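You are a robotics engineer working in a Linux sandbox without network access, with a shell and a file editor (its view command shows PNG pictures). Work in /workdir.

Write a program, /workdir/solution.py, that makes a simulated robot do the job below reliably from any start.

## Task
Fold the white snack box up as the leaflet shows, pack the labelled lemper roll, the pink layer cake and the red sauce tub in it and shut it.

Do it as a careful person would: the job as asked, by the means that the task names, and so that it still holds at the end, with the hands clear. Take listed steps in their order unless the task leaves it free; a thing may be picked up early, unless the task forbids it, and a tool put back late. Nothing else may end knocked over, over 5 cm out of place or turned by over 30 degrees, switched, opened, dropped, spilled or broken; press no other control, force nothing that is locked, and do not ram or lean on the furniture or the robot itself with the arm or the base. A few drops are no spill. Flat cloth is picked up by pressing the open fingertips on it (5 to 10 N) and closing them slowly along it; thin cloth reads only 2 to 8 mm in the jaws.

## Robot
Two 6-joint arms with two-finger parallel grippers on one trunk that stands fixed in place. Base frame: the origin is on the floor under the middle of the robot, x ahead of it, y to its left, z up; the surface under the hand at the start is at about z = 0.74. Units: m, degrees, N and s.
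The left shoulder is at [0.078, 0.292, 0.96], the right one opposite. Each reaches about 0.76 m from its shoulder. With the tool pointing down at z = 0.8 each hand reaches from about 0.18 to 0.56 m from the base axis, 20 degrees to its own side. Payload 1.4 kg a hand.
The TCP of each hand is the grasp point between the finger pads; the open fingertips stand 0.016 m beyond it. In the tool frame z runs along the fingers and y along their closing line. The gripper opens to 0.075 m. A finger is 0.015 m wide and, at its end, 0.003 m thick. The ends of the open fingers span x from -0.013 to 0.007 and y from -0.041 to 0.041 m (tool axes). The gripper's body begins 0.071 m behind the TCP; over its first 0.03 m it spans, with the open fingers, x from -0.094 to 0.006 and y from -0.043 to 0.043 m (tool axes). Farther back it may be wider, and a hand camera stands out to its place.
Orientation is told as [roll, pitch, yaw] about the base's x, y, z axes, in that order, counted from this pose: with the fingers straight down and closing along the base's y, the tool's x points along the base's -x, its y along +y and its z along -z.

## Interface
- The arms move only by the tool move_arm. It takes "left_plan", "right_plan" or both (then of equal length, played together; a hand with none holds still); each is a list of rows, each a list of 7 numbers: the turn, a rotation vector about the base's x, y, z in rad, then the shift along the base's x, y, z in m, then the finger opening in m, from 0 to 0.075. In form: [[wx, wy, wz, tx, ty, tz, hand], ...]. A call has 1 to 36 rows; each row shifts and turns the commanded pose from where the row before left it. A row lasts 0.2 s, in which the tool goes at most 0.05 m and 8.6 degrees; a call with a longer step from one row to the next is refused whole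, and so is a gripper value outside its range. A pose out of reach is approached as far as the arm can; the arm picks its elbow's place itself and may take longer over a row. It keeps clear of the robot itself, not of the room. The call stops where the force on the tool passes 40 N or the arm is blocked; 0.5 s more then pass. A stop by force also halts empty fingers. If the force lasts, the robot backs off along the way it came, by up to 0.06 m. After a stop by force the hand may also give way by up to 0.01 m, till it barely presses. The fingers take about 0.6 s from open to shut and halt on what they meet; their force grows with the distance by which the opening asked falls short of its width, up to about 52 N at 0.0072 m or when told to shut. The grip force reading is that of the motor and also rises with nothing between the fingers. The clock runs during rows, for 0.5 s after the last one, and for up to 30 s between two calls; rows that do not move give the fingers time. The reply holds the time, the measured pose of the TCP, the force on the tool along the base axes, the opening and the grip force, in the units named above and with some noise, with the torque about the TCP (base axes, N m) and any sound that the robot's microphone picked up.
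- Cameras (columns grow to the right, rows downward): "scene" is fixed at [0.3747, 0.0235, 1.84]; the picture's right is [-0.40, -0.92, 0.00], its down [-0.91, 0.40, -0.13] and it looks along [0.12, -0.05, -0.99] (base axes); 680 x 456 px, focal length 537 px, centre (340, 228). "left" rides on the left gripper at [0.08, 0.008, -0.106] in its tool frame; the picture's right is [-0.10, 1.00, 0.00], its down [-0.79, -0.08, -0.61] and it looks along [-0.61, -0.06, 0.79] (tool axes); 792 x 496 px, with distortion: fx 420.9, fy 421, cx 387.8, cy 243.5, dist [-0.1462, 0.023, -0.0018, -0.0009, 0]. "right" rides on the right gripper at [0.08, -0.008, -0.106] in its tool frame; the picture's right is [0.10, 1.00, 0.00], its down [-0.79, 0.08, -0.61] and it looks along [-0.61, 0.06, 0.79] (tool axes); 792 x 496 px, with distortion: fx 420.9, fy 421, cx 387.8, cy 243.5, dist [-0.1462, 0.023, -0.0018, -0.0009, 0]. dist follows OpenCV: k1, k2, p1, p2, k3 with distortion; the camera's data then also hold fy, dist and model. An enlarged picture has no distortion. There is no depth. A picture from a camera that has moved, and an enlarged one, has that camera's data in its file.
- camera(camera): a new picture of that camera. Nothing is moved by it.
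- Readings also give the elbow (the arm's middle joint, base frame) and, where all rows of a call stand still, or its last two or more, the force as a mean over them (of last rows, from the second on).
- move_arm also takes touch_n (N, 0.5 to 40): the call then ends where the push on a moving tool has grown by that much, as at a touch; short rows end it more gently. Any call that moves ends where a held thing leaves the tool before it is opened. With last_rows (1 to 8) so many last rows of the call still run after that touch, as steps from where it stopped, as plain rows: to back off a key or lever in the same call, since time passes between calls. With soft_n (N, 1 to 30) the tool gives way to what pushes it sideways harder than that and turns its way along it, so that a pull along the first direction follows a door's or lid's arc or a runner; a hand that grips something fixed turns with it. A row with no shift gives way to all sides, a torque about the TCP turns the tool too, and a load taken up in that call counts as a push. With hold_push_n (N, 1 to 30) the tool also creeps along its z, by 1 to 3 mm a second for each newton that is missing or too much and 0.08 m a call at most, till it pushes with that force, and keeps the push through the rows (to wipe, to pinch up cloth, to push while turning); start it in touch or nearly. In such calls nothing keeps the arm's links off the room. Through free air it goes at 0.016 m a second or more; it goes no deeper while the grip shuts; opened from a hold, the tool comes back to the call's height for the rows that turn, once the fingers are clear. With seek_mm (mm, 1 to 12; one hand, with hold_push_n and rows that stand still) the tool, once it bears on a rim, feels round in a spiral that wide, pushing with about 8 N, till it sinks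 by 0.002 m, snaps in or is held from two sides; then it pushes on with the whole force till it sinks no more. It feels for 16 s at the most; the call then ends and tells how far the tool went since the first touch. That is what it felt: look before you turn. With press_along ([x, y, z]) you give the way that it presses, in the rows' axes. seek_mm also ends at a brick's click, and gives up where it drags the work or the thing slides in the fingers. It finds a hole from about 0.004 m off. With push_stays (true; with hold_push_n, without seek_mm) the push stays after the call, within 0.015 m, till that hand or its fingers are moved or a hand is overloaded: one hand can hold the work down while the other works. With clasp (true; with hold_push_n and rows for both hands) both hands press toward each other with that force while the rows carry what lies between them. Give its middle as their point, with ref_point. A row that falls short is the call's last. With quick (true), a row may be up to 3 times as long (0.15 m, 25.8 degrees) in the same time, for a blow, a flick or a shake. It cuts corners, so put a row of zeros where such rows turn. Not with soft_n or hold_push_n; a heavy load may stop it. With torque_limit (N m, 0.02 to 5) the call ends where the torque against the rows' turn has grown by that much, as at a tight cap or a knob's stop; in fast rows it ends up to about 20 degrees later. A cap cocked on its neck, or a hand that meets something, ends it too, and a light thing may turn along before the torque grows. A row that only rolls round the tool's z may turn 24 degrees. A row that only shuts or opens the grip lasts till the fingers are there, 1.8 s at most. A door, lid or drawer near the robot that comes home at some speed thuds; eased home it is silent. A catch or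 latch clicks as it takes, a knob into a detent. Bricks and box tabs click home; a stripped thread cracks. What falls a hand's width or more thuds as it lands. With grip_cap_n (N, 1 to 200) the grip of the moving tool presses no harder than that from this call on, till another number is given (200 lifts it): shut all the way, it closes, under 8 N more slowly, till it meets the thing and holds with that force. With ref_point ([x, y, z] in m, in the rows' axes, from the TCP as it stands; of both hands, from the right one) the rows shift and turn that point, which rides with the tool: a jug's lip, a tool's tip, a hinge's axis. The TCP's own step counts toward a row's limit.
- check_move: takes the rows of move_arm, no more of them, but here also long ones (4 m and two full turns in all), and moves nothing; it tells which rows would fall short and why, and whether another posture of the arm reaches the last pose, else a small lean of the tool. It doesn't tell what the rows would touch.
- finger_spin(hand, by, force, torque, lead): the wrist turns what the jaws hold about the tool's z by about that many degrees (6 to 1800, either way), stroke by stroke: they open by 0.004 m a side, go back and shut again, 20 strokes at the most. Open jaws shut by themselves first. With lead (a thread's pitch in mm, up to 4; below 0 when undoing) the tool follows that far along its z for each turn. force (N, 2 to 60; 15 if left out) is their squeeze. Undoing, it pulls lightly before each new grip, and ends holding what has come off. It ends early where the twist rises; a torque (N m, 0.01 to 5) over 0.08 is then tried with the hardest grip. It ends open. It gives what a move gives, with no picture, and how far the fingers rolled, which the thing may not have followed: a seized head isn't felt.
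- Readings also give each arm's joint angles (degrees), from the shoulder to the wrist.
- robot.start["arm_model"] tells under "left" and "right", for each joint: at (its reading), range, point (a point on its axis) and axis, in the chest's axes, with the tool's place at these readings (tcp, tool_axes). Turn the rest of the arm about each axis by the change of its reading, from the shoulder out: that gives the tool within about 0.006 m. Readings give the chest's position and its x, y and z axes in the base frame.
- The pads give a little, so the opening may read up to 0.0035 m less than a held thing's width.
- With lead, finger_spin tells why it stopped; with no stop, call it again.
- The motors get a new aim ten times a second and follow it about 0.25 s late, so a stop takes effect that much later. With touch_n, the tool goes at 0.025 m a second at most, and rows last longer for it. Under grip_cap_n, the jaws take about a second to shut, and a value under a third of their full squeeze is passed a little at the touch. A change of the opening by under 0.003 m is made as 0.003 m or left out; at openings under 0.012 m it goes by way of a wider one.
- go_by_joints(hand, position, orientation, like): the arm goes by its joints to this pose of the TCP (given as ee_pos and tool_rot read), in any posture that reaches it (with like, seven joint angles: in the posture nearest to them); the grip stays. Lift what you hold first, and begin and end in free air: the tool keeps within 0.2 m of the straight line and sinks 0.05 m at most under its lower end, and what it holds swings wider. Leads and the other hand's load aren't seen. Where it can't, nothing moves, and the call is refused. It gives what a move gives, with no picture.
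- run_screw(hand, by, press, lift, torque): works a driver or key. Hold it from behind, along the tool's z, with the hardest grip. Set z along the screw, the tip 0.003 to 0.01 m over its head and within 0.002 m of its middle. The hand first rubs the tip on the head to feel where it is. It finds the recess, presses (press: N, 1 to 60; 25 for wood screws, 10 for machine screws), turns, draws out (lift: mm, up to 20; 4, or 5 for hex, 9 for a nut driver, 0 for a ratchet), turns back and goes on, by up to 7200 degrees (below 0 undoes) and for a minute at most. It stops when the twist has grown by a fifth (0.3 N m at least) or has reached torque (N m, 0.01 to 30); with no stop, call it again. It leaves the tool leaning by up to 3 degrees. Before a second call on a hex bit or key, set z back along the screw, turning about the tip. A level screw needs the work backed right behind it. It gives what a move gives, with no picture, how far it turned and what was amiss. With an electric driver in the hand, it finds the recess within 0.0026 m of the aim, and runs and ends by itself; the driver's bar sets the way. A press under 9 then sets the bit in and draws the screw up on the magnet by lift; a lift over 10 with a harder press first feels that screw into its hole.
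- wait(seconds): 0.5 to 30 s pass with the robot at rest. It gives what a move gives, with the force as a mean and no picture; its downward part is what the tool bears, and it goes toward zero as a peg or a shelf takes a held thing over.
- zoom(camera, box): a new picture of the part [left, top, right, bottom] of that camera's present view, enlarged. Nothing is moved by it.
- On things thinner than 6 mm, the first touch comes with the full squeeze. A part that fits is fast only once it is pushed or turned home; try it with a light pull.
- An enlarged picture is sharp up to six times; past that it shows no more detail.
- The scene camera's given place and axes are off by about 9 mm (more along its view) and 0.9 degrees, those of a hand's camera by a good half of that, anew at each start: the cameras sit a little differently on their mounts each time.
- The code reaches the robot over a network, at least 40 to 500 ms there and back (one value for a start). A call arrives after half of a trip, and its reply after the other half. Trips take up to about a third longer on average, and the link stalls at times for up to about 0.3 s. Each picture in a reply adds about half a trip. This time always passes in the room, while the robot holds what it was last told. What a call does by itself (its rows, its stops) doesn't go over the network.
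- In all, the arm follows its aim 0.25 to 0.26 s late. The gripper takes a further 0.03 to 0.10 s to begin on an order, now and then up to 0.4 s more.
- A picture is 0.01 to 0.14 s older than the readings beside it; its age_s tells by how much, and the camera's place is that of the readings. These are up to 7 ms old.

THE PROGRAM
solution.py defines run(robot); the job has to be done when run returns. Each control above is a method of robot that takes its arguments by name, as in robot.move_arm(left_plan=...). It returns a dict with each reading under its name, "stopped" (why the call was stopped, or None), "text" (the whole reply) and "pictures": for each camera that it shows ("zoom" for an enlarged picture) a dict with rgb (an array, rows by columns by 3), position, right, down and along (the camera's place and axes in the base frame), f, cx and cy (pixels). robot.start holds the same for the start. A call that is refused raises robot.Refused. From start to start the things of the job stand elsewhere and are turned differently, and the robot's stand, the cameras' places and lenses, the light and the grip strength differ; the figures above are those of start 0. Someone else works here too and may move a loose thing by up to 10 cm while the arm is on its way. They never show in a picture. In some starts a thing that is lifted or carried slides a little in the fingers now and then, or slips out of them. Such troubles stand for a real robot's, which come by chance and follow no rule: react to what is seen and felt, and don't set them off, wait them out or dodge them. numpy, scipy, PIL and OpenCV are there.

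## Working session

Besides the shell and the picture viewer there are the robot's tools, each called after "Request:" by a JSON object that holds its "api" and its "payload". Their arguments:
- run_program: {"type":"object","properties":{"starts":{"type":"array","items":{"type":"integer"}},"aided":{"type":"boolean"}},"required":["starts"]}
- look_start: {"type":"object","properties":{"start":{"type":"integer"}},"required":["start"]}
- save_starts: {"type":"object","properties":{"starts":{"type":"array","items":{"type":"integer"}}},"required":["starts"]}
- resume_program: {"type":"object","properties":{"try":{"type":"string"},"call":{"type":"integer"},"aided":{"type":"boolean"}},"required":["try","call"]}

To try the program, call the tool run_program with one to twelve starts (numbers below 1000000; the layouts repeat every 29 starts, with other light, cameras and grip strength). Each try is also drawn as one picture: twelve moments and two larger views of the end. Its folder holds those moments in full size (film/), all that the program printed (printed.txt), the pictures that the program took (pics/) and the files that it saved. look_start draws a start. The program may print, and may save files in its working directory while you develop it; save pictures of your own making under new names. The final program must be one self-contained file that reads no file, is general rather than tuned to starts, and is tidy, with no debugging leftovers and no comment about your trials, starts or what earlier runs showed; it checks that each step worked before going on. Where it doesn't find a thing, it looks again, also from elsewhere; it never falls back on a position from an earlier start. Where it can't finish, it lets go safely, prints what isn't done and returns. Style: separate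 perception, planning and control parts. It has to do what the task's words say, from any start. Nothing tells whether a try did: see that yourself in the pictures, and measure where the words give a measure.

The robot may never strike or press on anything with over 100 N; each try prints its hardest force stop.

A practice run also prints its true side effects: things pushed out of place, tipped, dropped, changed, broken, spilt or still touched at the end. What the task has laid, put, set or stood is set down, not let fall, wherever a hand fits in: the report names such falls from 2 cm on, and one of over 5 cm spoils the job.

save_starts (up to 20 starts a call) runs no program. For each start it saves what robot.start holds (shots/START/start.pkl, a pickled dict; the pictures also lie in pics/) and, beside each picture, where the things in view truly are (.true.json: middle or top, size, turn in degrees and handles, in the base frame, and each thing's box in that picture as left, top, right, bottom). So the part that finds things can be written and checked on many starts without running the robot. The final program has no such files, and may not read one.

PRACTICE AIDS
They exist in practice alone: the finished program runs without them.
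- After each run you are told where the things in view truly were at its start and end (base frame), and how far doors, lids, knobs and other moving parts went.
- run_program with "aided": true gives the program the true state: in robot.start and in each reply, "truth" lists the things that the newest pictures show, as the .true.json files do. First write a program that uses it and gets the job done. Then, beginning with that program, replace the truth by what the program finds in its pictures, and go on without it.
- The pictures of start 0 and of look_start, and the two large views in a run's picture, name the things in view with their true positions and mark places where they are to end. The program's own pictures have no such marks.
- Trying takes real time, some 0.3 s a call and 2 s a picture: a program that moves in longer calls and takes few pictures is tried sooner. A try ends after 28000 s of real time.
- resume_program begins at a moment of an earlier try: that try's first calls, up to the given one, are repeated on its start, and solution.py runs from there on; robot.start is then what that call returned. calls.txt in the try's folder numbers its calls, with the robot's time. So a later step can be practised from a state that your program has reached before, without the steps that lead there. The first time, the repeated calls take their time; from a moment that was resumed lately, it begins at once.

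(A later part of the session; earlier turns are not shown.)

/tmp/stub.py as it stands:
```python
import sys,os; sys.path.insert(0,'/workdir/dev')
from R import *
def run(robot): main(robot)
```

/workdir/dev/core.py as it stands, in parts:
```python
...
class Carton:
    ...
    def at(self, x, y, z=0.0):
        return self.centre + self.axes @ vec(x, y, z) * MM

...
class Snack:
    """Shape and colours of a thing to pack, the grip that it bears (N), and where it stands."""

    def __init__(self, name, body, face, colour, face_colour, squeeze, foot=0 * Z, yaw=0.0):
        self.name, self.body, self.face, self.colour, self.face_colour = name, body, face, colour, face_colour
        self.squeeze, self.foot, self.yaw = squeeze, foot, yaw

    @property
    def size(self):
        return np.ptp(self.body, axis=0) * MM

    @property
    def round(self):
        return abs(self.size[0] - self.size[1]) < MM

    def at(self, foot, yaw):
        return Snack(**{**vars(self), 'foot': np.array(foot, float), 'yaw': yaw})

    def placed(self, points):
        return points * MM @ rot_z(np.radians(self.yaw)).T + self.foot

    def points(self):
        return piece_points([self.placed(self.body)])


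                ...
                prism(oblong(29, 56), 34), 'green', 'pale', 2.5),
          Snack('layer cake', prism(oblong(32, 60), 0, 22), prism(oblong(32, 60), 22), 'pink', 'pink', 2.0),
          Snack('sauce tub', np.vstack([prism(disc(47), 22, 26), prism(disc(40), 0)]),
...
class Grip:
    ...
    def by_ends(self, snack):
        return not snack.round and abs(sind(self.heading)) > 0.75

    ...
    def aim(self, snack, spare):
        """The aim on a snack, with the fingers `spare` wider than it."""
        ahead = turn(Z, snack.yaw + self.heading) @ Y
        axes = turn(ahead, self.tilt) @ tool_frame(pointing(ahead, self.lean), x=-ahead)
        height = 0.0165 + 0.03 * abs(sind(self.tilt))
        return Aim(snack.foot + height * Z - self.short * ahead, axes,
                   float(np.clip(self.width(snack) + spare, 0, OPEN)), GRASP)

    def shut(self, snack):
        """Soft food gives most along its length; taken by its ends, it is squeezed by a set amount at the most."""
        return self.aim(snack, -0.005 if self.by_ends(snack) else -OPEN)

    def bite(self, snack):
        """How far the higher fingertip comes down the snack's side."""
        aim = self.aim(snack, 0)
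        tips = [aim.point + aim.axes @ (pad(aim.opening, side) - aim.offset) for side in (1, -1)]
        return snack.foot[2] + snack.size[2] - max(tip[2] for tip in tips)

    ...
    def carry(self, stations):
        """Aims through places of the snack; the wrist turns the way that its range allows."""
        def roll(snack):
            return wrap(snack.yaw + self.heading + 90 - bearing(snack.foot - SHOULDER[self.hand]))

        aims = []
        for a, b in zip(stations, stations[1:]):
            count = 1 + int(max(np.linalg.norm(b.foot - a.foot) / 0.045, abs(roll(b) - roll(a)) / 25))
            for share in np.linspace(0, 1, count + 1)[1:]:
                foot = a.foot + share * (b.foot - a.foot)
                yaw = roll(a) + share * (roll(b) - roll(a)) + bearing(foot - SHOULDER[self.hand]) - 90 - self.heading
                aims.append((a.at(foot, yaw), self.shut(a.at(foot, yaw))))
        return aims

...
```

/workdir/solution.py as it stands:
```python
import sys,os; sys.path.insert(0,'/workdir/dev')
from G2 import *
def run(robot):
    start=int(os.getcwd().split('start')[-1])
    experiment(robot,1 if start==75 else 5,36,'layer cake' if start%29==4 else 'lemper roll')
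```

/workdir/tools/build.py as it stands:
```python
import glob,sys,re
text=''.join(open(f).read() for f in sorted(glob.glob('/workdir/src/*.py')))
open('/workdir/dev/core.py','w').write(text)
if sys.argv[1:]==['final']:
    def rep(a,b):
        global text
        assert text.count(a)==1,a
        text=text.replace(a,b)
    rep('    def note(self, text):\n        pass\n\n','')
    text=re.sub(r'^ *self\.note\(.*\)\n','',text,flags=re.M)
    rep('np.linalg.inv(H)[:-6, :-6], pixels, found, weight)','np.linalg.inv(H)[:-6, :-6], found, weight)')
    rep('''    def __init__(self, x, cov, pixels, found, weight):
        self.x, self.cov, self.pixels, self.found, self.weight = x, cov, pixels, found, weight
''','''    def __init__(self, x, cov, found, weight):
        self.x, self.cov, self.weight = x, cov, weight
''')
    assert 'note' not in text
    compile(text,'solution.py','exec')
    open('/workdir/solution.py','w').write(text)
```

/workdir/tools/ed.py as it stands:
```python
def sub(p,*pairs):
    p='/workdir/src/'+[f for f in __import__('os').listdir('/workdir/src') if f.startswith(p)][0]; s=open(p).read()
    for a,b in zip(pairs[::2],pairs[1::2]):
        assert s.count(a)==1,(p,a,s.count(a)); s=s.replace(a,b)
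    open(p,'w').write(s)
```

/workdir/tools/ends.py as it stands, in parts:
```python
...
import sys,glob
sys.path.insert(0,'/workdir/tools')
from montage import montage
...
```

```bash
cd /workdir && python3 - <<'EOF'
import sys; sys.path.insert(0,'/workdir/tools')
from ed import sub
sub('b','''    """Shape and colours of a thing to pack, the grip that it bears (N), and where it stands."""

    def __init__(self, name, body, face, colour, face_colour, squeeze, foot=0 * Z, yaw=0.0):
        self.name, self.body, self.face, self.colour, self.face_colour = name, body, face, colour, face_colour
        self.squeeze, self.foot, self.yaw = squeeze, foot, yaw
''','''    """Shape and colours of a thing to pack, the grip that it bears (N), how far its sides may be pushed in (m),
    and where it stands."""

    def __init__(self, name, body, face, colour, face_colour, squeeze, give=1.0, foot=0 * Z, yaw=0.0):
        self.name, self.body, self.face, self.colour, self.face_colour = name, body, face, colour, face_colour
        self.squeeze, self.give, self.foot, self.yaw = squeeze, give, foot, yaw
''')
sub('b',"'pink', 'pink', 2.0),","'pink', 'pink', 2.0, 0.0015),")
sub('d','''    def bite(self, snack):''','''    def hold(self, snack):
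        """Fingers that are told to shut go on closing as a snack gives; on its sides they get a limit."""
        return self.shut(snack) if self.by_ends(snack) else self.aim(snack, -snack.give)

    def bite(self, snack):''')
sub('d',"aims.append((a.at(foot, yaw), self.shut(a.at(foot, yaw))))","aims.append((a.at(foot, yaw), self.hold(a.at(foot, yaw))))")
EOF
grep -n "Snack(" src/*.py; python3 tools/build.py; cp /tmp/stub.py solution.py
```

```text
src/b_model.py:188:        return Snack(**{**vars(self), 'foot': np.array(foot, float), 'yaw': yaw})
src/b_model.py:197:SNACKS = [Snack('lemper roll', np.vstack([prism(oblong(38, 60), 7, 27), prism(oblong(26, 58), 0, 34)]),
src/b_model.py:199:          Snack('layer cake', prism(oblong(32, 60), 0, 22), prism(oblong(32, 60), 22), 'pink', 'pink', 2.0, 0.0015),
src/b_model.py:200:          Snack('sauce tub', np.vstack([prism(disc(47), 22, 26), prism(disc(40), 0)]),
```

Request:
{"api": "run_program", "payload": {"starts": [314,343,322,294,323,307,301,300,308,316,305,310], "aided": true}}

```text
start 314: the program ran to its end; ended at 805 s after 436 calls; force stops 1, the hardest at 40 N; side effects: none; picture: runs/142_start314/film.png
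truly, at the start (base frame, m): white snack box middle [0.46, -0.228, 0.741], turned -72.0 degrees; labelled lemper roll middle [0.509, 0.155, 0.757], turned 0.0 degrees; white snack box inside top [0.464, -0.226, 0.743], turned -72.0 degrees; pink layer cake middle [0.685, 0.034, 0.751], turned -47.0 degrees; red sauce tub middle [0.491, -0.54, 0.753], turned 104.0 degrees; white snack box front wall middle [0.371, -0.257, 0.741], turned to 0.0 degrees (shut 90.0, open 0.0); white snack box left front ear middle [0.334, -0.14, 0.741], turned to -0.0 degrees (shut 90.0, open 0.0); white snack box right front ear middle [0.41, -0.373, 0.741], turned to -0.0 degrees (shut 90.0, open 0.0); white snack box left outer wall middle [0.42, -0.103, 0.741], turned to 0.0 degrees (shut 90.0, open 0.0); white snack box right outer wall middle [0.501, -0.352, 0.741], turned to 0.0 degrees (shut 90.0, open 0.0); white snack box left wall top middle [0.409, -0.069, 0.741], turned to 0.0 degrees (shut 90.0, open 0.0); white snack box right wall top middle [0.512, -0.386, 0.741], turned to 0.0 degrees (shut 90.0, open 0.0); white snack box left inner wall middle [0.398, -0.035, 0.741], turned to 0.0 degrees (shut 90.0, open 0.0); white snack box back wall middle [0.55, -0.199, 0.741], turned to -0.0 degrees (shut 90.0, open 0.0); white snack box right inner wall middle [0.523, -0.42, 0.741], turned to 0.0 degrees (shut 90.0, open 0.0); white snack box left back ear middle [0.511, -0.083, 0.741], turned to 0.0 degrees (shut 90.0, open 0.0)
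truly, at the end (base frame, m): white snack box middle [0.423, 0.021, 0.741], turned -86.0 degrees; white snack box left wall top middle [0.416, 0.116, 0.807], turned to 88.6 degrees (shut 90.0, open 0.0); white snack box right wall top middle [0.43, -0.074, 0.807], turned to 87.3 degrees (shut 90.0, open 0.0); white snack box left outer wall middle [0.416, 0.119, 0.774], turned to 89.6 degrees (shut 90.0, open 0.0); white snack box right outer wall middle [0.431, -0.077, 0.774], turned to 89.6 degrees (shut 90.0, open 0.0); white snack box left inner wall middle [0.417, 0.112, 0.775], turned to 90.8 degrees (shut 90.0, open 0.0); white snack box left lid wing middle [0.418, 0.107, 0.78], turned to 91.0 degrees (shut 90.0, open 0.0); white snack box right inner wall middle [0.43, -0.07, 0.775], turned to 92.0 degrees (shut 90.0, open 0.0); white snack box right lid wing middle [0.43, -0.065, 0.78], turned to 90.8 degrees (shut 90.0, open 0.0); white snack box front wall middle [0.362, 0.016, 0.774], turned to 89.2 degrees (shut 90.0, open 0.0); white snack box tuck flap middle [0.365, 0.017, 0.773], turned to 88.5 degrees (shut 90.0, open 0.0)
truly, parts that move: white snack box front wall turns from 90 (shut) to 0 (open) degrees: 0 at the start, -3.3 to 116.9 on the way, 89.2 at the end; white snack box left front ear turns from 90 (shut) to 0 (open) degrees: -0 at the start, -0 to 91.1 on the way, 89.5 at the end; white snack box right front ear turns from 90 (shut) to 0 (open) degrees: -0 at the start, -0 to 91.1 on the way, 89.5 at the end; white snack box left outer wall turns from 90 (shut) to 0 (open) degrees: 0 at the start, -0.8 to 90.3 on the way, 89.6 at the end; white snack box right outer wall turns from 90 (shut) to 0 (open) degrees: 0 at the start,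 -2.2 to 90.4 on the way, 89.6 at the end; white snack box left wall top turns from 90 (shut) to 0 (open) degrees: 0 at the start, -0.1 to 90.5 on the way, 88.6 at the end; white snack box right wall top turns from 90 (shut) to 0 (open) degrees: 0 at the start, 0 to 89.7 on the way, 87.3 at the end; white snack box left inner wall turns from 90 (shut) to 0 (open) degrees: 0 at the start, 0 to 113 on the way, 90.8 at the end
ok | setbacks 2 | lid=91.1? flap=88.5

start 343: the program ran to its end; ended at 774 s after 614 calls; force stops 0; side effects: none; picture: runs/142_start343/film.png
truly, at the start (base frame, m): white snack box middle [0.46, -0.228, 0.741], turned -72.0 degrees; labelled lemper roll middle [0.509, 0.155, 0.757], turned 0.0 degrees; white snack box inside top [0.464, -0.226, 0.743], turned -72.0 degrees; pink layer cake middle [0.685, 0.034, 0.751], turned -47.0 degrees; red sauce tub middle [0.491, -0.54, 0.753], turned 104.0 degrees; white snack box right front ear middle [0.41, -0.373, 0.741], turned to -0.0 degrees (shut 90.0, open 0.0); white snack box front wall middle [0.371, -0.257, 0.741], turned to 0.0 degrees (shut 90.0, open 0.0); white snack box right outer wall middle [0.501, -0.352, 0.741], turned to 0.0 degrees (shut 90.0, open 0.0); white snack box right wall top middle [0.512, -0.386, 0.741], turned to 0.0 degrees (shut 90.0, open 0.0); white snack box right inner wall middle [0.523, -0.42, 0.741], turned to 0.0 degrees (shut 90.0, open 0.0); white snack box left front ear middle [0.334, -0.14, 0.741], turned to -0.0 degrees (shut 90.0, open 0.0); white snack box right back ear middle [0.586, -0.316, 0.741], turned to 0.0 degrees (shut 90.0, open 0.0); white snack box back wall middle [0.55, -0.199, 0.741], turned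 to -0.0 degrees (shut 90.0, open 0.0); white snack box left outer wall middle [0.42, -0.103, 0.741], turned to 0.0 degrees (shut 90.0, open 0.0); white snack box left wall top middle [0.409, -0.069, 0.741], turned to 0.0 degrees (shut 90.0, open 0.0); white snack box left back ear middle [0.511, -0.083, 0.741], turned to 0.0 degrees (shut 90.0, open 0.0)
truly, at the end (base frame, m): white snack box middle [0.46, -0.228, 0.741], turned -72.0 degrees; labelled lemper roll middle [0.559, 0.355, 0.757], turned 4.0 degrees; white snack box inside top [0.464, -0.226, 0.743], turned -72.0 degrees; pink layer cake middle [0.695, 0.043, 0.751], turned -49.0 degrees; red sauce tub middle [0.491, -0.54, 0.753], turned 104.0 degrees; white snack box right front ear middle [0.41, -0.373, 0.741], turned to -0.0 degrees (shut 90.0, open 0.0); white snack box front wall middle [0.371, -0.257, 0.741], turned to 0.0 degrees (shut 90.0, open 0.0); white snack box right outer wall middle [0.501, -0.352, 0.741], turned to 0.0 degrees (shut 90.0, open 0.0); white snack box right wall top middle [0.512, -0.386, 0.741], turned to 0.0 degrees (shut 90.0, open 0.0); white snack box right inner wall middle [0.523, -0.42, 0.741], turned to 0.0 degrees (shut 90.0, open 0.0); white snack box left front ear middle [0.334, -0.14, 0.741], turned to -0.0 degrees (shut 90.0, open 0.0); white snack box left lid wing middle [0.604, -0.064, 0.741], turned to 0.0 degrees (shut 90.0, open 0.0); white snack box right back ear middle [0.586, -0.316, 0.741], turned to 0.0 degrees (shut 90.0, open 0.0); white snack box left outer wall middle [0.42, -0.103, 0.741], turned to 0.0 degrees (shut 90.0, open 0.0); white snack box back wall middle [0.55, -0.199, 0.741], turned to -0.0 degrees (shut 90.0, open 0.0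); white snack box left inner wall middle [0.398, -0.035, 0.741], turned to 0.0 degrees (shut 90.0, open 0.0)
truly, parts that move: white snack box right front ear turns from 90 (shut) to 0 (open) degrees: -0 at the start, -0 to -0 on the way, -0 at the end; white snack box front wall turns from 90 (shut) to 0 (open) degrees: 0 at the start, 0 to 0 on the way, 0 at the end; white snack box right outer wall turns from 90 (shut) to 0 (open) degrees: 0 at the start, 0 to 0 on the way, 0 at the end; white snack box right wall top turns from 90 (shut) to 0 (open) degrees: 0 at the start, 0 to 0 on the way, 0 at the end; white snack box right inner wall turns from 90 (shut) to 0 (open) degrees: 0 at the start, 0 to 0 on the way, 0 at the end; white snack box left front ear turns from 90 (shut) to 0 (open) degrees: -0 at the start, -0 to -0 on the way, -0 at the end; white snack box right back ear turns from 90 (shut) to 0 (open) degrees: 0 at the start, 0 to 0 on the way, 0 at the end; white snack box back wall turns from 90 (shut) to 0 (open) degrees: -0 at the start, -0 to -0 on the way, -0 at the end
FAILED in 1 lay the blank out at call 612: Setback('the layer cake is not in the fingers') | setbacks 24 | lid=-0.0? flap=-0.0?

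start 322: the program ran to its end; ended at 897 s after 468 calls; force stops 1, the hardest at 40 N; side effects: none; picture: runs/142_start322/film.png
truly, at the start (base frame, m): white snack box middle [0.321, -0.121, 0.741], turned -111.0 degrees; labelled lemper roll middle [0.46, 0.319, 0.757], turned -119.0 degrees; white snack box inside top [0.325, -0.122, 0.743], turned -111.0 degrees; pink layer cake middle [0.229, 0.192, 0.751], turned -141.0 degrees; red sauce tub middle [0.331, -0.39, 0.753], turned 122.0 degrees; white snack box right back ear middle [0.363, -0.269, 0.741], turned to 0.0 degrees (shut 90.0, open 0.0); white snack box back wall middle [0.409, -0.155, 0.741], turned to -0.0 degrees (shut 90.0, open 0.0); white snack box right lid wing middle [0.455, -0.293, 0.741], turned to 0.0 degrees (shut 90.0, open 0.0); white snack box right outer wall middle [0.273, -0.243, 0.741], turned to 0.0 degrees (shut 90.0, open 0.0); white snack box lid middle [0.495, -0.189, 0.741], turned to -0.0 degrees (shut 90.0, open 0.0); white snack box right wall top middle [0.26, -0.276, 0.741], turned to 0.0 degrees (shut 90.0, open 0.0); white snack box right inner wall middle [0.247, -0.309, 0.741], turned to 0.0 degrees (shut 90.0, open 0.0); white snack box left inner wall middle [0.395, 0.067, 0.741], turned to 0.0 degrees (shut 90.0, open 0.0); white snack box left front ear middle [0.28, 0.027, 0.741], turned to -0.0 degrees (shut 90.0, open 0.0); white snack box left wall top middle [0.382, 0.034, 0.741], turned to 0.0 degrees (shut 90.0, open 0.0); white snack box left outer wall middle [0.369, 0.001, 0.741], turned to 0.0 degrees (shut 90.0, open 0.0)
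truly, at the end (base frame, m): white snack box middle [0.44, 0.008, 0.741], turned -86.0 degrees; white snack box left wall top middle [0.433, 0.103, 0.807], turned to 89.5 degrees (shut 90.0, open 0.0); white snack box left front ear middle [0.399, 0.1, 0.773], turned to 89.5 degrees (shut 90.0, open 0.0); white snack box right wall top middle [0.447, -0.087, 0.807], turned to 88.2 degrees (shut 90.0, open 0.0); white snack box left outer wall middle [0.433, 0.106, 0.774], turned to 89.6 degrees (shut 90.0, open 0.0); white snack box right outer wall middle [0.448, -0.09, 0.774], turned to 89.6 degrees (shut 90.0, open 0.0); white snack box left inner wall middle [0.433, 0.099, 0.775], turned to 89.9 degrees (shut 90.0, open 0.0); white snack box left lid wing middle [0.434, 0.094, 0.78], turned to 91.7 degrees (shut 90.0, open 0.0); white snack box right inner wall middle [0.447, -0.083, 0.775], turned to 91.2 degrees (shut 90.0, open 0.0); white snack box right lid wing middle [0.447, -0.078, 0.78], turned to 91.9 degrees (shut 90.0, open 0.0); white snack box front wall middle [0.378, 0.003, 0.774], turned to 89.2 degrees (shut 90.0, open 0.0); white snack box tuck flap middle [0.381, 0.003, 0.773], turned to 88.6 degrees (shut 90.0, open 0.0)
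truly, parts that move: white snack box right back ear turns from 90 (shut) to 0 (open) degrees: 0 at the start, 0 to 120.3 on the way, 89.5 at the end; white snack box back wall turns from 90 (shut) to 0 (open) degrees: -0 at the start, -0 to 138.9 on the way, 91.2 at the end; white snack box right lid wing turns from 90 (shut) to 0 (open) degrees: 0 at the start, 0 to 172 on the way, 91.9 at the end; white snack box right outer wall turns from 90 (shut) to 0 (open) degrees: 0 at the start, 0 to 90.4 on the way, 89.6 at the end; white snack box lid turns from 90 (shut) to 0 (open) degrees: -0 at the start, -4.3 to 91.1 on the way, 91.1 at the end; white snack box right wall top turns from 90 (shut) to 0 (open) degrees: 0 at the start, 0 to 90.5 on the way, 88.2 at the end; white snack box right inner wall turns from 90 (shut) to 0 (open) degrees: 0 at the start, 0 to 115.6 on the way, 91.2 at the end; white snack box left inner wall turns from 90 (shut) to 0 (open) degrees: 0 at the start, 0 to 110 on the way, 89.9 at the end
ok | setbacks 5 | lid=91.1? flap=88.6

start 294: the program ran to its end; ended at 715 s after 382 calls; force stops 1, the hardest at 40 N; side effects: none; picture: runs/142_start294/film.png
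truly, at the start (base frame, m): white snack box middle [0.437, -0.146, 0.741], turned -152.0 degrees; labelled lemper roll middle [0.506, 0.13, 0.757], turned 96.0 degrees; white snack box inside top [0.439, -0.149, 0.743], turned -152.0 degrees; pink layer cake middle [0.65, 0.2, 0.751], turned -111.0 degrees; red sauce tub middle [0.35, -0.476, 0.753], turned -108.0 degrees; white snack box right outer wall middle [0.321, -0.207, 0.741], turned to 0.0 degrees (shut 90.0, open 0.0); white snack box right wall top middle [0.29, -0.223, 0.741], turned to 0.0 degrees (shut 90.0, open 0.0); white snack box right inner wall middle [0.259, -0.24, 0.741], turned to 0.0 degrees (shut 90.0, open 0.0); white snack box right back ear middle [0.372, -0.285, 0.741], turned to 0.0 degrees (shut 90.0, open 0.0); white snack box right front ear middle [0.286, -0.121, 0.741], turned to -0.0 degrees (shut 90.0, open 0.0); white snack box back wall middle [0.481, -0.229, 0.741], turned to -0.0 degrees (shut 90.0, open 0.0); white snack box right lid wing middle [0.426, -0.363, 0.741], turned to 0.0 degrees (shut 90.0, open 0.0); white snack box front wall middle [0.394, -0.063, 0.741], turned to 0.0 degrees (shut 90.0, open 0.0); white snack box lid middle [0.524, -0.311, 0.741], turned to -0.0 degrees (shut 90.0, open 0.0); white snack box left back ear middle [0.589, -0.171, 0.741], turned to 0.0 degrees (shut 90.0, open 0.0); white snack box left outer wall middle [0.553, -0.085, 0.741], turned to 0.0 degrees (shut 90.0, open 0.0)
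truly, at the end (base frame, m): white snack box middle [0.412, 0.012, 0.741], turned -87.0 degrees; white snack box left wall top middle [0.407, 0.107, 0.807], turned to 87.6 degrees (shut 90.0, open 0.0); white snack box right wall top middle [0.418, -0.084, 0.807], turned to 88.4 degrees (shut 90.0, open 0.0); white snack box left outer wall middle [0.407, 0.11, 0.774], turned to 89.6 degrees (shut 90.0, open 0.0); white snack box right front ear middle [0.383, -0.085, 0.773], turned to 89.5 degrees (shut 90.0, open 0.0); white snack box left inner wall middle [0.407, 0.103, 0.775], turned to 91.7 degrees (shut 90.0, open 0.0); white snack box left lid wing middle [0.408, 0.098, 0.78], turned to 90.9 degrees (shut 90.0, open 0.0); white snack box right outer wall middle [0.418, -0.087, 0.774], turned to 89.6 degrees (shut 90.0, open 0.0); white snack box right inner wall middle [0.417, -0.08, 0.775], turned to 90.9 degrees (shut 90.0, open 0.0); white snack box right lid wing middle [0.417, -0.075, 0.78], turned to 91.5 degrees (shut 90.0, open 0.0); white snack box front wall middle [0.351, 0.008, 0.774], turned to 89.3 degrees (shut 90.0, open 0.0); white snack box tuck flap middle [0.354, 0.008, 0.773], turned to 88.6 degrees (shut 90.0, open 0.0); white snack box lid middle [0.413, 0.012, 0.804], turned to 91.0 degrees (shut 90.0, open 0.0)
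truly, parts that move: white snack box right outer wall turns from 90 (shut) to 0 (open) degrees: 0 at the start, -1.9 to 90.3 on the way, 89.6 at the end; white snack box right wall top turns from 90 (shut) to 0 (open) degrees: 0 at the start, 0 to 90.8 on the way, 88.4 at the end; white snack box right inner wall turns from 90 (shut) to 0 (open) degrees: 0 at the start, 0 to 112.9 on the way, 90.9 at the end; white snack box right back ear turns from 90 (shut) to 0 (open) degrees: 0 at the start, 0 to 118.1 on the way, 89.5 at the end; white snack box right front ear turns from 90 (shut) to 0 (open) degrees: -0 at the start, -0 to 91.3 on the way, 89.5 at the end; white snack box back wall turns from 90 (shut) to 0 (open) degrees: -0 at the start, -0 to 138.9 on the way, 91.1 at the end; white snack box right lid wing turns from 90 (shut) to 0 (open) degrees: 0 at the start, 0 to 172 on the way, 91.5 at the end; white snack box front wall turns from 90 (shut) to 0 (open) degrees: 0 at the start, -4.3 to 117.2 on the way, 89.3 at the end
ok | setbacks 1 | lid=91.0? flap=88.6?

start 323: the program ran to its end; ended at 910 s after 452 calls; force stops 1, the hardest at 40 N; side effects: none; picture: runs/142_start323/film.png
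truly, at the start (base frame, m): white snack box middle [0.437, -0.146, 0.741], turned -152.0 degrees; labelled lemper roll middle [0.506, 0.13, 0.757], turned 96.0 degrees; white snack box inside top [0.439, -0.149, 0.743], turned -152.0 degrees; pink layer cake middle [0.65, 0.2, 0.751], turned -111.0 degrees; red sauce tub middle [0.35, -0.476, 0.753], turned -108.0 degrees; white snack box right outer wall middle [0.321, -0.207, 0.741], turned to 0.0 degrees (shut 90.0, open 0.0); white snack box right wall top middle [0.29, -0.223, 0.741], turned to 0.0 degrees (shut 90.0, open 0.0); white snack box right back ear middle [0.372, -0.285, 0.741], turned to 0.0 degrees (shut 90.0, open 0.0); white snack box right inner wall middle [0.259, -0.24, 0.741], turned to 0.0 degrees (shut 90.0, open 0.0); white snack box right front ear middle [0.286, -0.121, 0.741], turned to -0.0 degrees (shut 90.0, open 0.0); white snack box back wall middle [0.481, -0.229, 0.741], turned to -0.0 degrees (shut 90.0, open 0.0); white snack box front wall middle [0.394, -0.063, 0.741], turned to 0.0 degrees (shut 90.0, open 0.0); white snack box right lid wing middle [0.426, -0.363, 0.741], turned to 0.0 degrees (shut 90.0, open 0.0); white snack box lid middle [0.524, -0.311, 0.741], turned to -0.0 degrees (shut 90.0, open 0.0); white snack box left outer wall middle [0.553, -0.085, 0.741], turned to 0.0 degrees (shut 90.0, open 0.0); white snack box left back ear middle [0.589, -0.171, 0.741], turned to 0.0 degrees (shut 90.0, open 0.0)
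truly, at the end (base frame, m): white snack box middle [0.418, 0.011, 0.741], turned -87.0 degrees; white snack box left wall top middle [0.412, 0.106, 0.807], turned to 86.9 degrees (shut 90.0, open 0.0); white snack box left front ear middle [0.378, 0.104, 0.773], turned to 89.5 degrees (shut 90.0, open 0.0); white snack box right front ear middle [0.389, -0.086, 0.773], turned to 89.5 degrees (shut 90.0, open 0.0); white snack box right wall top middle [0.424, -0.084, 0.807], turned to 88.2 degrees (shut 90.0, open 0.0); white snack box left outer wall middle [0.412, 0.11, 0.774], turned to 89.6 degrees (shut 90.0, open 0.0); white snack box left inner wall middle [0.412, 0.103, 0.775], turned to 92.4 degrees (shut 90.0, open 0.0); white snack box right outer wall middle [0.424, -0.087, 0.774], turned to 89.6 degrees (shut 90.0, open 0.0); white snack box left lid wing middle [0.413, 0.098, 0.78], turned to 91.5 degrees (shut 90.0, open 0.0); white snack box right inner wall middle [0.423, -0.08, 0.775], turned to 91.2 degrees (shut 90.0, open 0.0); white snack box right lid wing middle [0.423, -0.074, 0.78], turned to 92.4 degrees (shut 90.0, open 0.0); white snack box front wall middle [0.356, 0.008, 0.774], turned to 89.2 degrees (shut 90.0, open 0.0); white snack box tuck flap middle [0.359, 0.008, 0.773], turned to 88.6 degrees (shut 90.0, open 0.0)
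truly, parts that move: white snack box right outer wall turns from 90 (shut) to 0 (open) degrees: 0 at the start, 0 to 90.3 on the way, 89.6 at the end; white snack box right wall top turns from 90 (shut) to 0 (open) degrees: 0 at the start, 0 to 90.6 on the way, 88.2 at the end; white snack box right back ear turns from 90 (shut) to 0 (open) degrees: 0 at the start, 0 to 117.9 on the way, 89.5 at the end; white snack box right inner wall turns from 90 (shut) to 0 (open) degrees: 0 at the start, 0 to 110.9 on the way, 91.2 at the end; white snack box right front ear turns from 90 (shut) to 0 (open) degrees: -0 at the start, -0 to 91.5 on the way, 89.5 at the end; white snack box back wall turns from 90 (shut) to 0 (open) degrees: -0 at the start, -0 to 138.9 on the way, 91.2 at the end; white snack box front wall turns from 90 (shut) to 0 (open) degrees: 0 at the start, -4.1 to 117.5 on the way, 89.2 at the end; white snack box right lid wing turns from 90 (shut) to 0 (open) degrees: 0 at the start, 0 to 172 on the way, 92.4 at the end
ok | setbacks 3 | lid=91.0? flap=88.6?

start 307: the program ran to its end; ended at 767 s after 409 calls; force stops 0; side effects: none; picture: runs/142_start307/film.png
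truly, at the start (base frame, m): white snack box middle [0.577, -0.238, 0.741], turned 130.0 degrees; labelled lemper roll middle [0.681, 0.054, 0.757], turned 83.0 degrees; white snack box inside top [0.574, -0.24, 0.743], turned 130.0 degrees; pink layer cake middle [0.43, 0.071, 0.751], turned -123.0 degrees; red sauce tub middle [0.403, -0.547, 0.753], turned -168.0 degrees; white snack box right lid wing middle [0.362, -0.273, 0.741], turned to 0.0 degrees (shut 90.0, open 0.0); white snack box right back ear middle [0.427, -0.203, 0.741], turned to 0.0 degrees (shut 90.0, open 0.0); white snack box lid middle [0.434, -0.358, 0.741], turned to -0.0 degrees (shut 90.0, open 0.0); white snack box tuck flap middle [0.366, -0.415, 0.741], turned to -0.0 degrees (shut 90.0, open 0.0); white snack box back wall middle [0.505, -0.298, 0.741], turned to -0.0 degrees (shut 90.0, open 0.0); white snack box right wall top middle [0.47, -0.11, 0.741], turned to 0.0 degrees (shut 90.0, open 0.0); white snack box right inner wall middle [0.447, -0.083, 0.741], turned to 0.0 degrees (shut 90.0, open 0.0); white snack box right outer wall middle [0.493, -0.137, 0.741], turned to 0.0 degrees (shut 90.0, open 0.0); white snack box left lid wing middle [0.505, -0.443, 0.741], turned to 0.0 degrees (shut 90.0, open 0.0); white snack box right front ear middle [0.569, -0.084, 0.741], turned to -0.0 degrees (shut 90.0, open 0.0); white snack box left back ear middle [0.585, -0.391, 0.741], turned to 0.0 degrees (shut 90.0, open 0.0)
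truly, at the end (base frame, m): white snack box middle [0.429, -0.003, 0.741], turned -90.0 degrees; white snack box left wall top middle [0.428, 0.093, 0.807], turned to 86.6 degrees (shut 90.0, open 0.0); white snack box left front ear middle [0.394, 0.092, 0.773], turned to 89.5 degrees (shut 90.0, open 0.0); white snack box left outer wall middle [0.428, 0.096, 0.774], turned to 89.6 degrees (shut 90.0, open 0.0); white snack box right wall top middle [0.43, -0.098, 0.807], turned to 87.5 degrees (shut 90.0, open 0.0); white snack box right front ear middle [0.395, -0.098, 0.773], turned to 89.5 degrees (shut 90.0, open 0.0); white snack box left inner wall middle [0.428, 0.089, 0.775], turned to 92.8 degrees (shut 90.0, open 0.0); white snack box left lid wing middle [0.429, 0.084, 0.78], turned to 90.2 degrees (shut 90.0, open 0.0); white snack box right outer wall middle [0.43, -0.101, 0.774], turned to 89.6 degrees (shut 90.0, open 0.0); white snack box right inner wall middle [0.43, -0.094, 0.775], turned to 91.8 degrees (shut 90.0, open 0.0); white snack box right lid wing middle [0.43, -0.089, 0.78], turned to 91.3 degrees (shut 90.0, open 0.0); white snack box front wall middle [0.367, -0.003, 0.774], turned to 89.2 degrees (shut 90.0, open 0.0); white snack box tuck flap middle [0.37, -0.003, 0.773], turned to 88.5 degrees (shut 90.0, open 0.0); white snack box lid middle [0.429, -0.002, 0.804], turned to 91.1 degrees (shut 90.0, open 0.0)
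truly, parts that move: white snack box right lid wing turns from 90 (shut) to 0 (open) degrees: 0 at the start, 0 to 172 on the way, 91.3 at the end; white snack box right back ear turns from 90 (shut) to 0 (open) degrees: 0 at the start, 0 to 117.4 on the way, 89.6 at the end; white snack box lid turns from 90 (shut) to 0 (open) degrees: -0 at the start, -4.1 to 91.1 on the way, 91.1 at the end; white snack box tuck flap turns from 90 (shut) to 0 (open) degrees: -0 at the start, -0 to 133.5 on the way, 88.5 at the end; white snack box back wall turns from 90 (shut) to 0 (open) degrees: -0 at the start, -0 to 138.8 on the way, 91.1 at the end; white snack box right wall top turns from 90 (shut) to 0 (open) degrees: 0 at the start, -0.1 to 90.2 on the way, 87.5 at the end; white snack box right inner wall turns from 90 (shut) to 0 (open) degrees: 0 at the start, 0 to 118.5 on the way, 91.8 at the end; white snack box right outer wall turns from 90 (shut) to 0 (open) degrees: 0 at the start, -2.1 to 90.4 on the way, 89.6 at the end
ok | setbacks 2 | lid=91.1? flap=88.5?

start 301: the program ran to its end; ended at 754 s after 392 calls; force stops 0; side effects: none; picture: runs/142_start301/film.png
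truly, at the start (base frame, m): white snack box middle [0.472, -0.197, 0.741], turned -94.0 degrees; labelled lemper roll middle [0.706, 0.162, 0.757], turned 50.0 degrees; white snack box inside top [0.476, -0.197, 0.743], turned -94.0 degrees; pink layer cake middle [0.44, 0.25, 0.751], turned 176.0 degrees; red sauce tub middle [0.369, -0.499, 0.753], turned -14.0 degrees; white snack box front wall middle [0.379, -0.19, 0.741], turned to 0.0 degrees (shut 90.0, open 0.0); white snack box left front ear middle [0.389, -0.068, 0.741], turned to -0.0 degrees (shut 90.0, open 0.0); white snack box right front ear middle [0.371, -0.312, 0.741], turned to -0.0 degrees (shut 90.0, open 0.0); white snack box left inner wall middle [0.487, 0.005, 0.741], turned to 0.0 degrees (shut 90.0, open 0.0); white snack box left wall top middle [0.485, -0.03, 0.741], turned to 0.0 degrees (shut 90.0, open 0.0); white snack box left outer wall middle [0.482, -0.066, 0.741], turned to 0.0 degrees (shut 90.0, open 0.0); white snack box right outer wall middle [0.462, -0.327, 0.741], turned to 0.0 degrees (shut 90.0, open 0.0); white snack box right wall top middle [0.46, -0.363, 0.741], turned to 0.0 degrees (shut 90.0, open 0.0); white snack box back wall middle [0.566, -0.204, 0.741], turned to -0.0 degrees (shut 90.0, open 0.0); white snack box right inner wall middle [0.457, -0.398, 0.741], turned to 0.0 degrees (shut 90.0, open 0.0); white snack box left back ear middle [0.574, -0.081, 0.741], turned to 0.0 degrees (shut 90.0, open 0.0)
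truly, at the end (base frame, m): white snack box middle [0.445, 0.007, 0.741], turned -87.0 degrees; white snack box right front ear middle [0.415, -0.09, 0.773], turned to 89.5 degrees (shut 90.0, open 0.0); white snack box right wall top middle [0.45, -0.088, 0.807], turned to 88.4 degrees (shut 90.0, open 0.0); white snack box left wall top middle [0.441, 0.102, 0.807], turned to 87.7 degrees (shut 90.0, open 0.0); white snack box right outer wall middle [0.45, -0.092, 0.774], turned to 89.6 degrees (shut 90.0, open 0.0); white snack box left outer wall middle [0.441, 0.105, 0.774], turned to 89.6 degrees (shut 90.0, open 0.0); white snack box right inner wall middle [0.45, -0.084, 0.775], turned to 91.0 degrees (shut 90.0, open 0.0); white snack box left inner wall middle [0.441, 0.098, 0.775], turned to 91.7 degrees (shut 90.0, open 0.0); white snack box right lid wing middle [0.45, -0.079, 0.78], turned to 91.5 degrees (shut 90.0, open 0.0); white snack box left lid wing middle [0.442, 0.094, 0.78], turned to 90.0 degrees (shut 90.0, open 0.0); white snack box front wall middle [0.383, 0.004, 0.774], turned to 89.2 degrees (shut 90.0, open 0.0); white snack box tuck flap middle [0.386, 0.004, 0.773], turned to 88.6 degrees (shut 90.0, open 0.0)
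truly, parts that move: white snack box front wall turns from 90 (shut) to 0 (open) degrees: 0 at the start, -3.7 to 117.4 on the way, 89.2 at the end; white snack box left front ear turns from 90 (shut) to 0 (open) degrees: -0 at the start, -0 to 91 on the way, 89.5 at the end; white snack box right front ear turns from 90 (shut) to 0 (open) degrees: -0 at the start, -0 to 91.5 on the way, 89.5 at the end; white snack box left inner wall turns from 90 (shut) to 0 (open) degrees: 0 at the start, 0 to 109.8 on the way, 91.7 at the end; white snack box left wall top turns from 90 (shut) to 0 (open) degrees: 0 at the start, -0.1 to 92.6 on the way, 87.7 at the end; white snack box left outer wall turns from 90 (shut) to 0 (open) degrees: 0 at the start, -1.9 to 90.4 on the way, 89.6 at the end; white snack box right outer wall turns from 90 (shut) to 0 (open) degrees: 0 at the start, 0 to 90.4 on the way, 89.6 at the end; white snack box right wall top turns from 90 (shut) to 0 (open) degrees: 0 at the start, 0 to 90.6 on the way, 88.4 at the end
ok | setbacks 0 | lid=91.0? flap=88.6?

start 300: the program ran to its end; ended at 859 s after 378 calls; force stops 0; side effects: none; picture: runs/142_start300/film.png
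truly, at the start (base frame, m): white snack box middle [0.456, 0.023, 0.741], turned 123.0 degrees; labelled lemper roll middle [0.246, 0.284, 0.757], turned 25.0 degrees; white snack box inside top [0.453, 0.021, 0.743], turned 123.0 degrees; pink layer cake middle [0.537, 0.332, 0.751], turned 115.0 degrees; red sauce tub middle [0.28, -0.288, 0.753], turned 53.0 degrees; white snack box lid middle [0.299, -0.077, 0.741], turned to -0.0 degrees (shut 90.0, open 0.0); white snack box back wall middle [0.377, -0.027, 0.741], turned to -0.0 degrees (shut 90.0, open 0.0); white snack box left lid wing middle [0.359, -0.171, 0.741], turned to 0.0 degrees (shut 90.0, open 0.0); white snack box tuck flap middle [0.225, -0.125, 0.741], turned to -0.0 degrees (shut 90.0, open 0.0); white snack box left back ear middle [0.444, -0.13, 0.741], turned to 0.0 degrees (shut 90.0, open 0.0); white snack box right lid wing middle [0.239, 0.016, 0.741], turned to 0.0 degrees (shut 90.0, open 0.0); white snack box right back ear middle [0.312, 0.077, 0.741], turned to 0.0 degrees (shut 90.0, open 0.0); white snack box right inner wall middle [0.347, 0.194, 0.741], turned to 0.0 degrees (shut 90.0, open 0.0); white snack box right wall top middle [0.366, 0.164, 0.741], turned to 0.0 degrees (shut 90.0, open 0.0); white snack box right outer wall middle [0.386, 0.134, 0.741], turned to 0.0 degrees (shut 90.0, open 0.0); white snack box left outer wall middle [0.527, -0.087, 0.741], turned to 0.0 degrees (shut 90.0, open 0.0)
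truly, at the end (base frame, m): white snack box middle [0.419, 0.006, 0.741], turned -86.0 degrees; white snack box right front ear middle [0.392, -0.091, 0.773], turned to 89.5 degrees (shut 90.0, open 0.0); white snack box right wall top middle [0.426, -0.089, 0.807], turned to 86.6 degrees (shut 90.0, open 0.0); white snack box left wall top middle [0.412, 0.101, 0.807], turned to 90.3 degrees (shut 90.0, open 0.0); white snack box left front ear middle [0.377, 0.098, 0.773], turned to 89.5 degrees (shut 90.0, open 0.0); white snack box right outer wall middle [0.426, -0.092, 0.774], turned to 89.6 degrees (shut 90.0, open 0.0); white snack box right inner wall middle [0.426, -0.085, 0.775], turned to 92.8 degrees (shut 90.0, open 0.0); white snack box left outer wall middle [0.411, 0.104, 0.774], turned to 89.6 degrees (shut 90.0, open 0.0); white snack box right lid wing middle [0.426, -0.08, 0.78], turned to 92.5 degrees (shut 90.0, open 0.0); white snack box left inner wall middle [0.412, 0.097, 0.774], turned to 89.1 degrees (shut 90.0, open 0.0); white snack box left lid wing middle [0.413, 0.092, 0.78], turned to 91.5 degrees (shut 90.0, open 0.0); white snack box front wall middle [0.357, 0.001, 0.774], turned to 89.2 degrees (shut 90.0, open 0.0); white snack box tuck flap middle [0.36, 0.002, 0.773], turned to 88.6 degrees (shut 90.0, open 0.0); white snack box lid middle [0.419, 0.006, 0.804], turned to 91.0 degrees (shut 90.0, open 0.0)
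truly, parts that move: white snack box lid turns from 90 (shut) to 0 (open) degrees: -0 at the start, -4.8 to 91.1 on the way, 91 at the end; white snack box back wall turns from 90 (shut) to 0 (open) degrees: -0 at the start, -0 to 139.2 on the way, 91.1 at the end; white snack box left lid wing turns from 90 (shut) to 0 (open) degrees: 0 at the start, 0 to 172 on the way, 91.5 at the end; white snack box tuck flap turns from 90 (shut) to 0 (open) degrees: -0 at the start, -0 to 135.1 on the way, 88.6 at the end; white snack box left back ear turns from 90 (shut) to 0 (open) degrees: 0 at the start, -3.6 to 105.5 on the way, 89.6 at the end; white snack box right lid wing turns from 90 (shut) to 0 (open) degrees: 0 at the start, 0 to 172 on the way, 92.5 at the end; white snack box right back ear turns from 90 (shut) to 0 (open) degrees: 0 at the start, 0 to 115.9 on the way, 89.6 at the end; white snack box right inner wall turns from 90 (shut) to 0 (open) degrees: 0 at the start, 0 to 115.4 on the way, 92.8 at the end
ok | setbacks 0 | lid=91.0? flap=88.6?

start 308: the program ran to its end; ended at 793 s after 367 calls; force stops 0; side effects: none; picture: runs/142_start308/film.png
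truly, at the start (base frame, m): white snack box middle [0.503, -0.262, 0.741], turned -8.0 degrees; labelled lemper roll middle [0.655, 0.149, 0.757], turned -122.0 degrees; white snack box inside top [0.503, -0.258, 0.743], turned -8.0 degrees; pink layer cake middle [0.425, 0.073, 0.751], turned -149.0 degrees; red sauce tub middle [0.441, -0.605, 0.753], turned -19.0 degrees; white snack box left inner wall middle [0.302, -0.233, 0.741], turned to 0.0 degrees (shut 90.0, open 0.0); white snack box left wall top middle [0.337, -0.238, 0.741], turned to 0.0 degrees (shut 90.0, open 0.0); white snack box left outer wall middle [0.373, -0.243, 0.741], turned to 0.0 degrees (shut 90.0, open 0.0); white snack box left front ear middle [0.368, -0.336, 0.741], turned to -0.0 degrees (shut 90.0, open 0.0); white snack box left back ear middle [0.394, -0.153, 0.741], turned to 0.0 degrees (shut 90.0, open 0.0); white snack box front wall middle [0.489, -0.354, 0.741], turned to 0.0 degrees (shut 90.0, open 0.0); white snack box left lid wing middle [0.419, -0.061, 0.741], turned to 0.0 degrees (shut 90.0, open 0.0); white snack box back wall middle [0.516, -0.168, 0.741], turned to -0.0 degrees (shut 90.0, open 0.0); white snack box lid middle [0.529, -0.077, 0.741], turned to -0.0 degrees (shut 90.0, open 0.0); white snack box right outer wall middle [0.632, -0.28, 0.741], turned to 0.0 degrees (shut 90.0, open 0.0); white snack box right front ear middle [0.611, -0.371, 0.741], turned to -0.0 degrees (shut 90.0, open 0.0)
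truly, at the end (base frame, m): white snack box middle [0.436, 0.002, 0.741], turned -87.0 degrees; white snack box left wall top middle [0.431, 0.097, 0.807], turned to 87.8 degrees (shut 90.0, open 0.0); white snack box left front ear middle [0.397, 0.095, 0.773], turned to 89.5 degrees (shut 90.0, open 0.0); white snack box right front ear middle [0.406, -0.095, 0.773], turned to 89.5 degrees (shut 90.0, open 0.0); white snack box right wall top middle [0.441, -0.093, 0.807], turned to 88.8 degrees (shut 90.0, open 0.0); white snack box left outer wall middle [0.431, 0.1, 0.774], turned to 89.6 degrees (shut 90.0, open 0.0); white snack box left inner wall middle [0.432, 0.093, 0.775], turned to 91.6 degrees (shut 90.0, open 0.0); white snack box left lid wing middle [0.432, 0.088, 0.78], turned to 91.9 degrees (shut 90.0, open 0.0); white snack box right outer wall middle [0.441, -0.096, 0.774], turned to 89.6 degrees (shut 90.0, open 0.0); white snack box right inner wall middle [0.441, -0.089, 0.775], turned to 90.6 degrees (shut 90.0, open 0.0); white snack box right lid wing middle [0.441, -0.084, 0.78], turned to 92.3 degrees (shut 90.0, open 0.0); white snack box front wall middle [0.374, -0.001, 0.774], turned to 89.2 degrees (shut 90.0, open 0.0); white snack box tuck flap middle [0.377, -0.001, 0.773], turned to 88.6 degrees (shut 90.0, open 0.0)
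truly, parts that move: white snack box left inner wall turns from 90 (shut) to 0 (open) degrees: 0 at the start, 0 to 120.4 on the way, 91.6 at the end; white snack box left wall top turns from 90 (shut) to 0 (open) degrees: 0 at the start, 0 to 90.2 on the way, 87.8 at the end; white snack box left outer wall turns from 90 (shut) to 0 (open) degrees: 0 at the start, -1.8 to 90.4 on the way, 89.6 at the end; white snack box left front ear turns from 90 (shut) to 0 (open) degrees: -0 at the start, -0 to 91.6 on the way, 89.5 at the end; white snack box left back ear turns from 90 (shut) to 0 (open) degrees: 0 at the start, -1.5 to 115.9 on the way, 89.6 at the end; white snack box front wall turns from 90 (shut) to 0 (open) degrees: 0 at the start, -3.9 to 117.1 on the way, 89.2 at the end; white snack box left lid wing turns from 90 (shut) to 0 (open) degrees: 0 at the start, 0 to 172 on the way, 91.9 at the end; white snack box back wall turns from 90 (shut) to 0 (open) degrees: -0 at the start, -0 to 138.8 on the way, 91.2 at the end
ok | setbacks 0 | lid=91.0? flap=88.6?

start 316: the program ran to its end; ended at 738 s after 379 calls; force stops 0; side effects: none; picture: runs/142_start316/film.png
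truly, at the start (base frame, m): white snack box middle [0.392, -0.144, 0.741], turned -100.0 degrees; labelled lemper roll middle [0.442, 0.226, 0.757], turned 92.0 degrees; white snack box inside top [0.396, -0.144, 0.743], turned -100.0 degrees; pink layer cake middle [0.619, 0.158, 0.751], turned 97.0 degrees; red sauce tub middle [0.482, -0.462, 0.753], turned 95.0 degrees; white snack box left front ear middle [0.321, -0.007, 0.741], turned to -0.0 degrees (shut 90.0, open 0.0); white snack box left wall top middle [0.42, 0.021, 0.741], turned to 0.0 degrees (shut 90.0, open 0.0); white snack box left inner wall middle [0.426, 0.056, 0.741], turned to 0.0 degrees (shut 90.0, open 0.0); white snack box left outer wall middle [0.414, -0.015, 0.741], turned to 0.0 degrees (shut 90.0, open 0.0); white snack box right front ear middle [0.28, -0.249, 0.741], turned to -0.0 degrees (shut 90.0, open 0.0); white snack box right outer wall middle [0.37, -0.273, 0.741], turned to 0.0 degrees (shut 90.0, open 0.0); white snack box right wall top middle [0.364, -0.308, 0.741], turned to 0.0 degrees (shut 90.0, open 0.0); white snack box front wall middle [0.299, -0.128, 0.741], turned to 0.0 degrees (shut 90.0, open 0.0); white snack box right inner wall middle [0.358, -0.343, 0.741], turned to 0.0 degrees (shut 90.0, open 0.0); white snack box right back ear middle [0.463, -0.28, 0.741], turned to 0.0 degrees (shut 90.0, open 0.0); white snack box back wall middle [0.485, -0.16, 0.741], turned to -0.0 degrees (shut 90.0, open 0.0)
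truly, at the end (base frame, m): white snack box middle [0.434, -0.007, 0.741], turned -91.0 degrees; white snack box left wall top middle [0.434, 0.088, 0.807], turned to 87.4 degrees (shut 90.0, open 0.0); white snack box left front ear middle [0.4, 0.088, 0.773], turned to 89.5 degrees (shut 90.0, open 0.0); white snack box right wall top middle [0.433, -0.102, 0.807], turned to 87.3 degrees (shut 90.0, open 0.0); white snack box right front ear middle [0.398, -0.102, 0.773], turned to 89.5 degrees (shut 90.0, open 0.0); white snack box left outer wall middle [0.435, 0.091, 0.774], turned to 89.6 degrees (shut 90.0, open 0.0); white snack box left inner wall middle [0.434, 0.084, 0.775], turned to 91.9 degrees (shut 90.0, open 0.0); white snack box left lid wing middle [0.435, 0.08, 0.78], turned to 90.8 degrees (shut 90.0, open 0.0); white snack box right outer wall middle [0.432, -0.106, 0.774], turned to 89.6 degrees (shut 90.0, open 0.0); white snack box right inner wall middle [0.433, -0.099, 0.775], turned to 92.0 degrees (shut 90.0, open 0.0); white snack box right lid wing middle [0.433, -0.094, 0.78], turned to 89.2 degrees (shut 90.0, open 0.0); white snack box front wall middle [0.372, -0.006, 0.774], turned to 89.2 degrees (shut 90.0, open 0.0); white snack box tuck flap middle [0.375, -0.007, 0.773], turned to 88.6 degrees (shut 90.0, open 0.0); white snack box lid middle [0.434, -0.007, 0.804], turned to 91.0 degrees (shut 90.0, open 0.0)
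truly, parts that move: white snack box left front ear turns from 90 (shut) to 0 (open) degrees: -0 at the start, -0 to 91.5 on the way, 89.5 at the end; white snack box left wall top turns from 90 (shut) to 0 (open) degrees: 0 at the start, 0 to 90.5 on the way, 87.4 at the end; white snack box left inner wall turns from 90 (shut) to 0 (open) degrees: 0 at the start, 0 to 110.1 on the way, 91.9 at the end; white snack box left outer wall turns from 90 (shut) to 0 (open) degrees: 0 at the start, -1.8 to 90 on the way, 89.6 at the end; white snack box right front ear turns from 90 (shut) to 0 (open) degrees: -0 at the start, -0 to 91.2 on the way, 89.5 at the end; white snack box right outer wall turns from 90 (shut) to 0 (open) degrees: 0 at the start, 0 to 90.4 on the way, 89.6 at the end; white snack box right wall top turns from 90 (shut) to 0 (open) degrees: 0 at the start, 0 to 90.6 on the way, 87.3 at the end; white snack box front wall turns from 90 (shut) to 0 (open) degrees: 0 at the start, -4.7 to 117 on the way, 89.2 at the end
ok | setbacks 1 | lid=91.0? flap=88.6?

start 305: the program ran to its end; ended at 748 s after 393 calls; force stops 0; side effects: none; picture: runs/142_start305/film.png
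truly, at the start (base frame, m): white snack box middle [0.445, -0.114, 0.741], turned -71.0 degrees; labelled lemper roll middle [0.416, 0.283, 0.757], turned 18.0 degrees; white snack box inside top [0.449, -0.113, 0.743], turned -71.0 degrees; pink layer cake middle [0.549, 0.203, 0.751], turned 162.0 degrees; red sauce tub middle [0.404, -0.402, 0.753], turned 171.0 degrees; white snack box front wall middle [0.356, -0.144, 0.741], turned to 0.0 degrees (shut 90.0, open 0.0); white snack box left front ear middle [0.318, -0.028, 0.741], turned to -0.0 degrees (shut 90.0, open 0.0); white snack box right front ear middle [0.397, -0.26, 0.741], turned to -0.0 degrees (shut 90.0, open 0.0); white snack box left outer wall middle [0.403, 0.01, 0.741], turned to 0.0 degrees (shut 90.0, open 0.0); white snack box right outer wall middle [0.487, -0.238, 0.741], turned to 0.0 degrees (shut 90.0, open 0.0); white snack box left wall top middle [0.391, 0.044, 0.741], turned to 0.0 degrees (shut 90.0, open 0.0); white snack box right wall top middle [0.499, -0.272, 0.741], turned to 0.0 degrees (shut 90.0, open 0.0); white snack box back wall middle [0.534, -0.084, 0.741], turned to -0.0 degrees (shut 90.0, open 0.0); white snack box left inner wall middle [0.38, 0.077, 0.741], turned to 0.0 degrees (shut 90.0, open 0.0); white snack box right inner wall middle [0.51, -0.306, 0.741], turned to 0.0 degrees (shut 90.0, open 0.0); white snack box left back ear middle [0.493, 0.032, 0.741], turned to 0.0 degrees (shut 90.0, open 0.0)
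truly, at the end (base frame, m): white snack box middle [0.43, 0.012, 0.741], turned -87.0 degrees; white snack box left wall top middle [0.425, 0.107, 0.807], turned to 87.8 degrees (shut 90.0, open 0.0); white snack box left front ear middle [0.39, 0.105, 0.773], turned to 89.5 degrees (shut 90.0, open 0.0); white snack box right wall top middle [0.435, -0.083, 0.807], turned to 87.9 degrees (shut 90.0, open 0.0); white snack box left outer wall middle [0.425, 0.11, 0.774], turned to 89.6 degrees (shut 90.0, open 0.0); white snack box left inner wall middle [0.425, 0.103, 0.775], turned to 91.6 degrees (shut 90.0, open 0.0); white snack box right outer wall middle [0.435, -0.087, 0.774], turned to 89.6 degrees (shut 90.0, open 0.0); white snack box left lid wing middle [0.426, 0.098, 0.78], turned to 90.6 degrees (shut 90.0, open 0.0); white snack box right inner wall middle [0.435, -0.079, 0.775], turned to 91.5 degrees (shut 90.0, open 0.0); white snack box right lid wing middle [0.435, -0.075, 0.78], turned to 91.1 degrees (shut 90.0, open 0.0); white snack box front wall middle [0.368, 0.008, 0.774], turned to 89.2 degrees (shut 90.0, open 0.0); white snack box tuck flap middle [0.371, 0.009, 0.773], turned to 88.6 degrees (shut 90.0, open 0.0)
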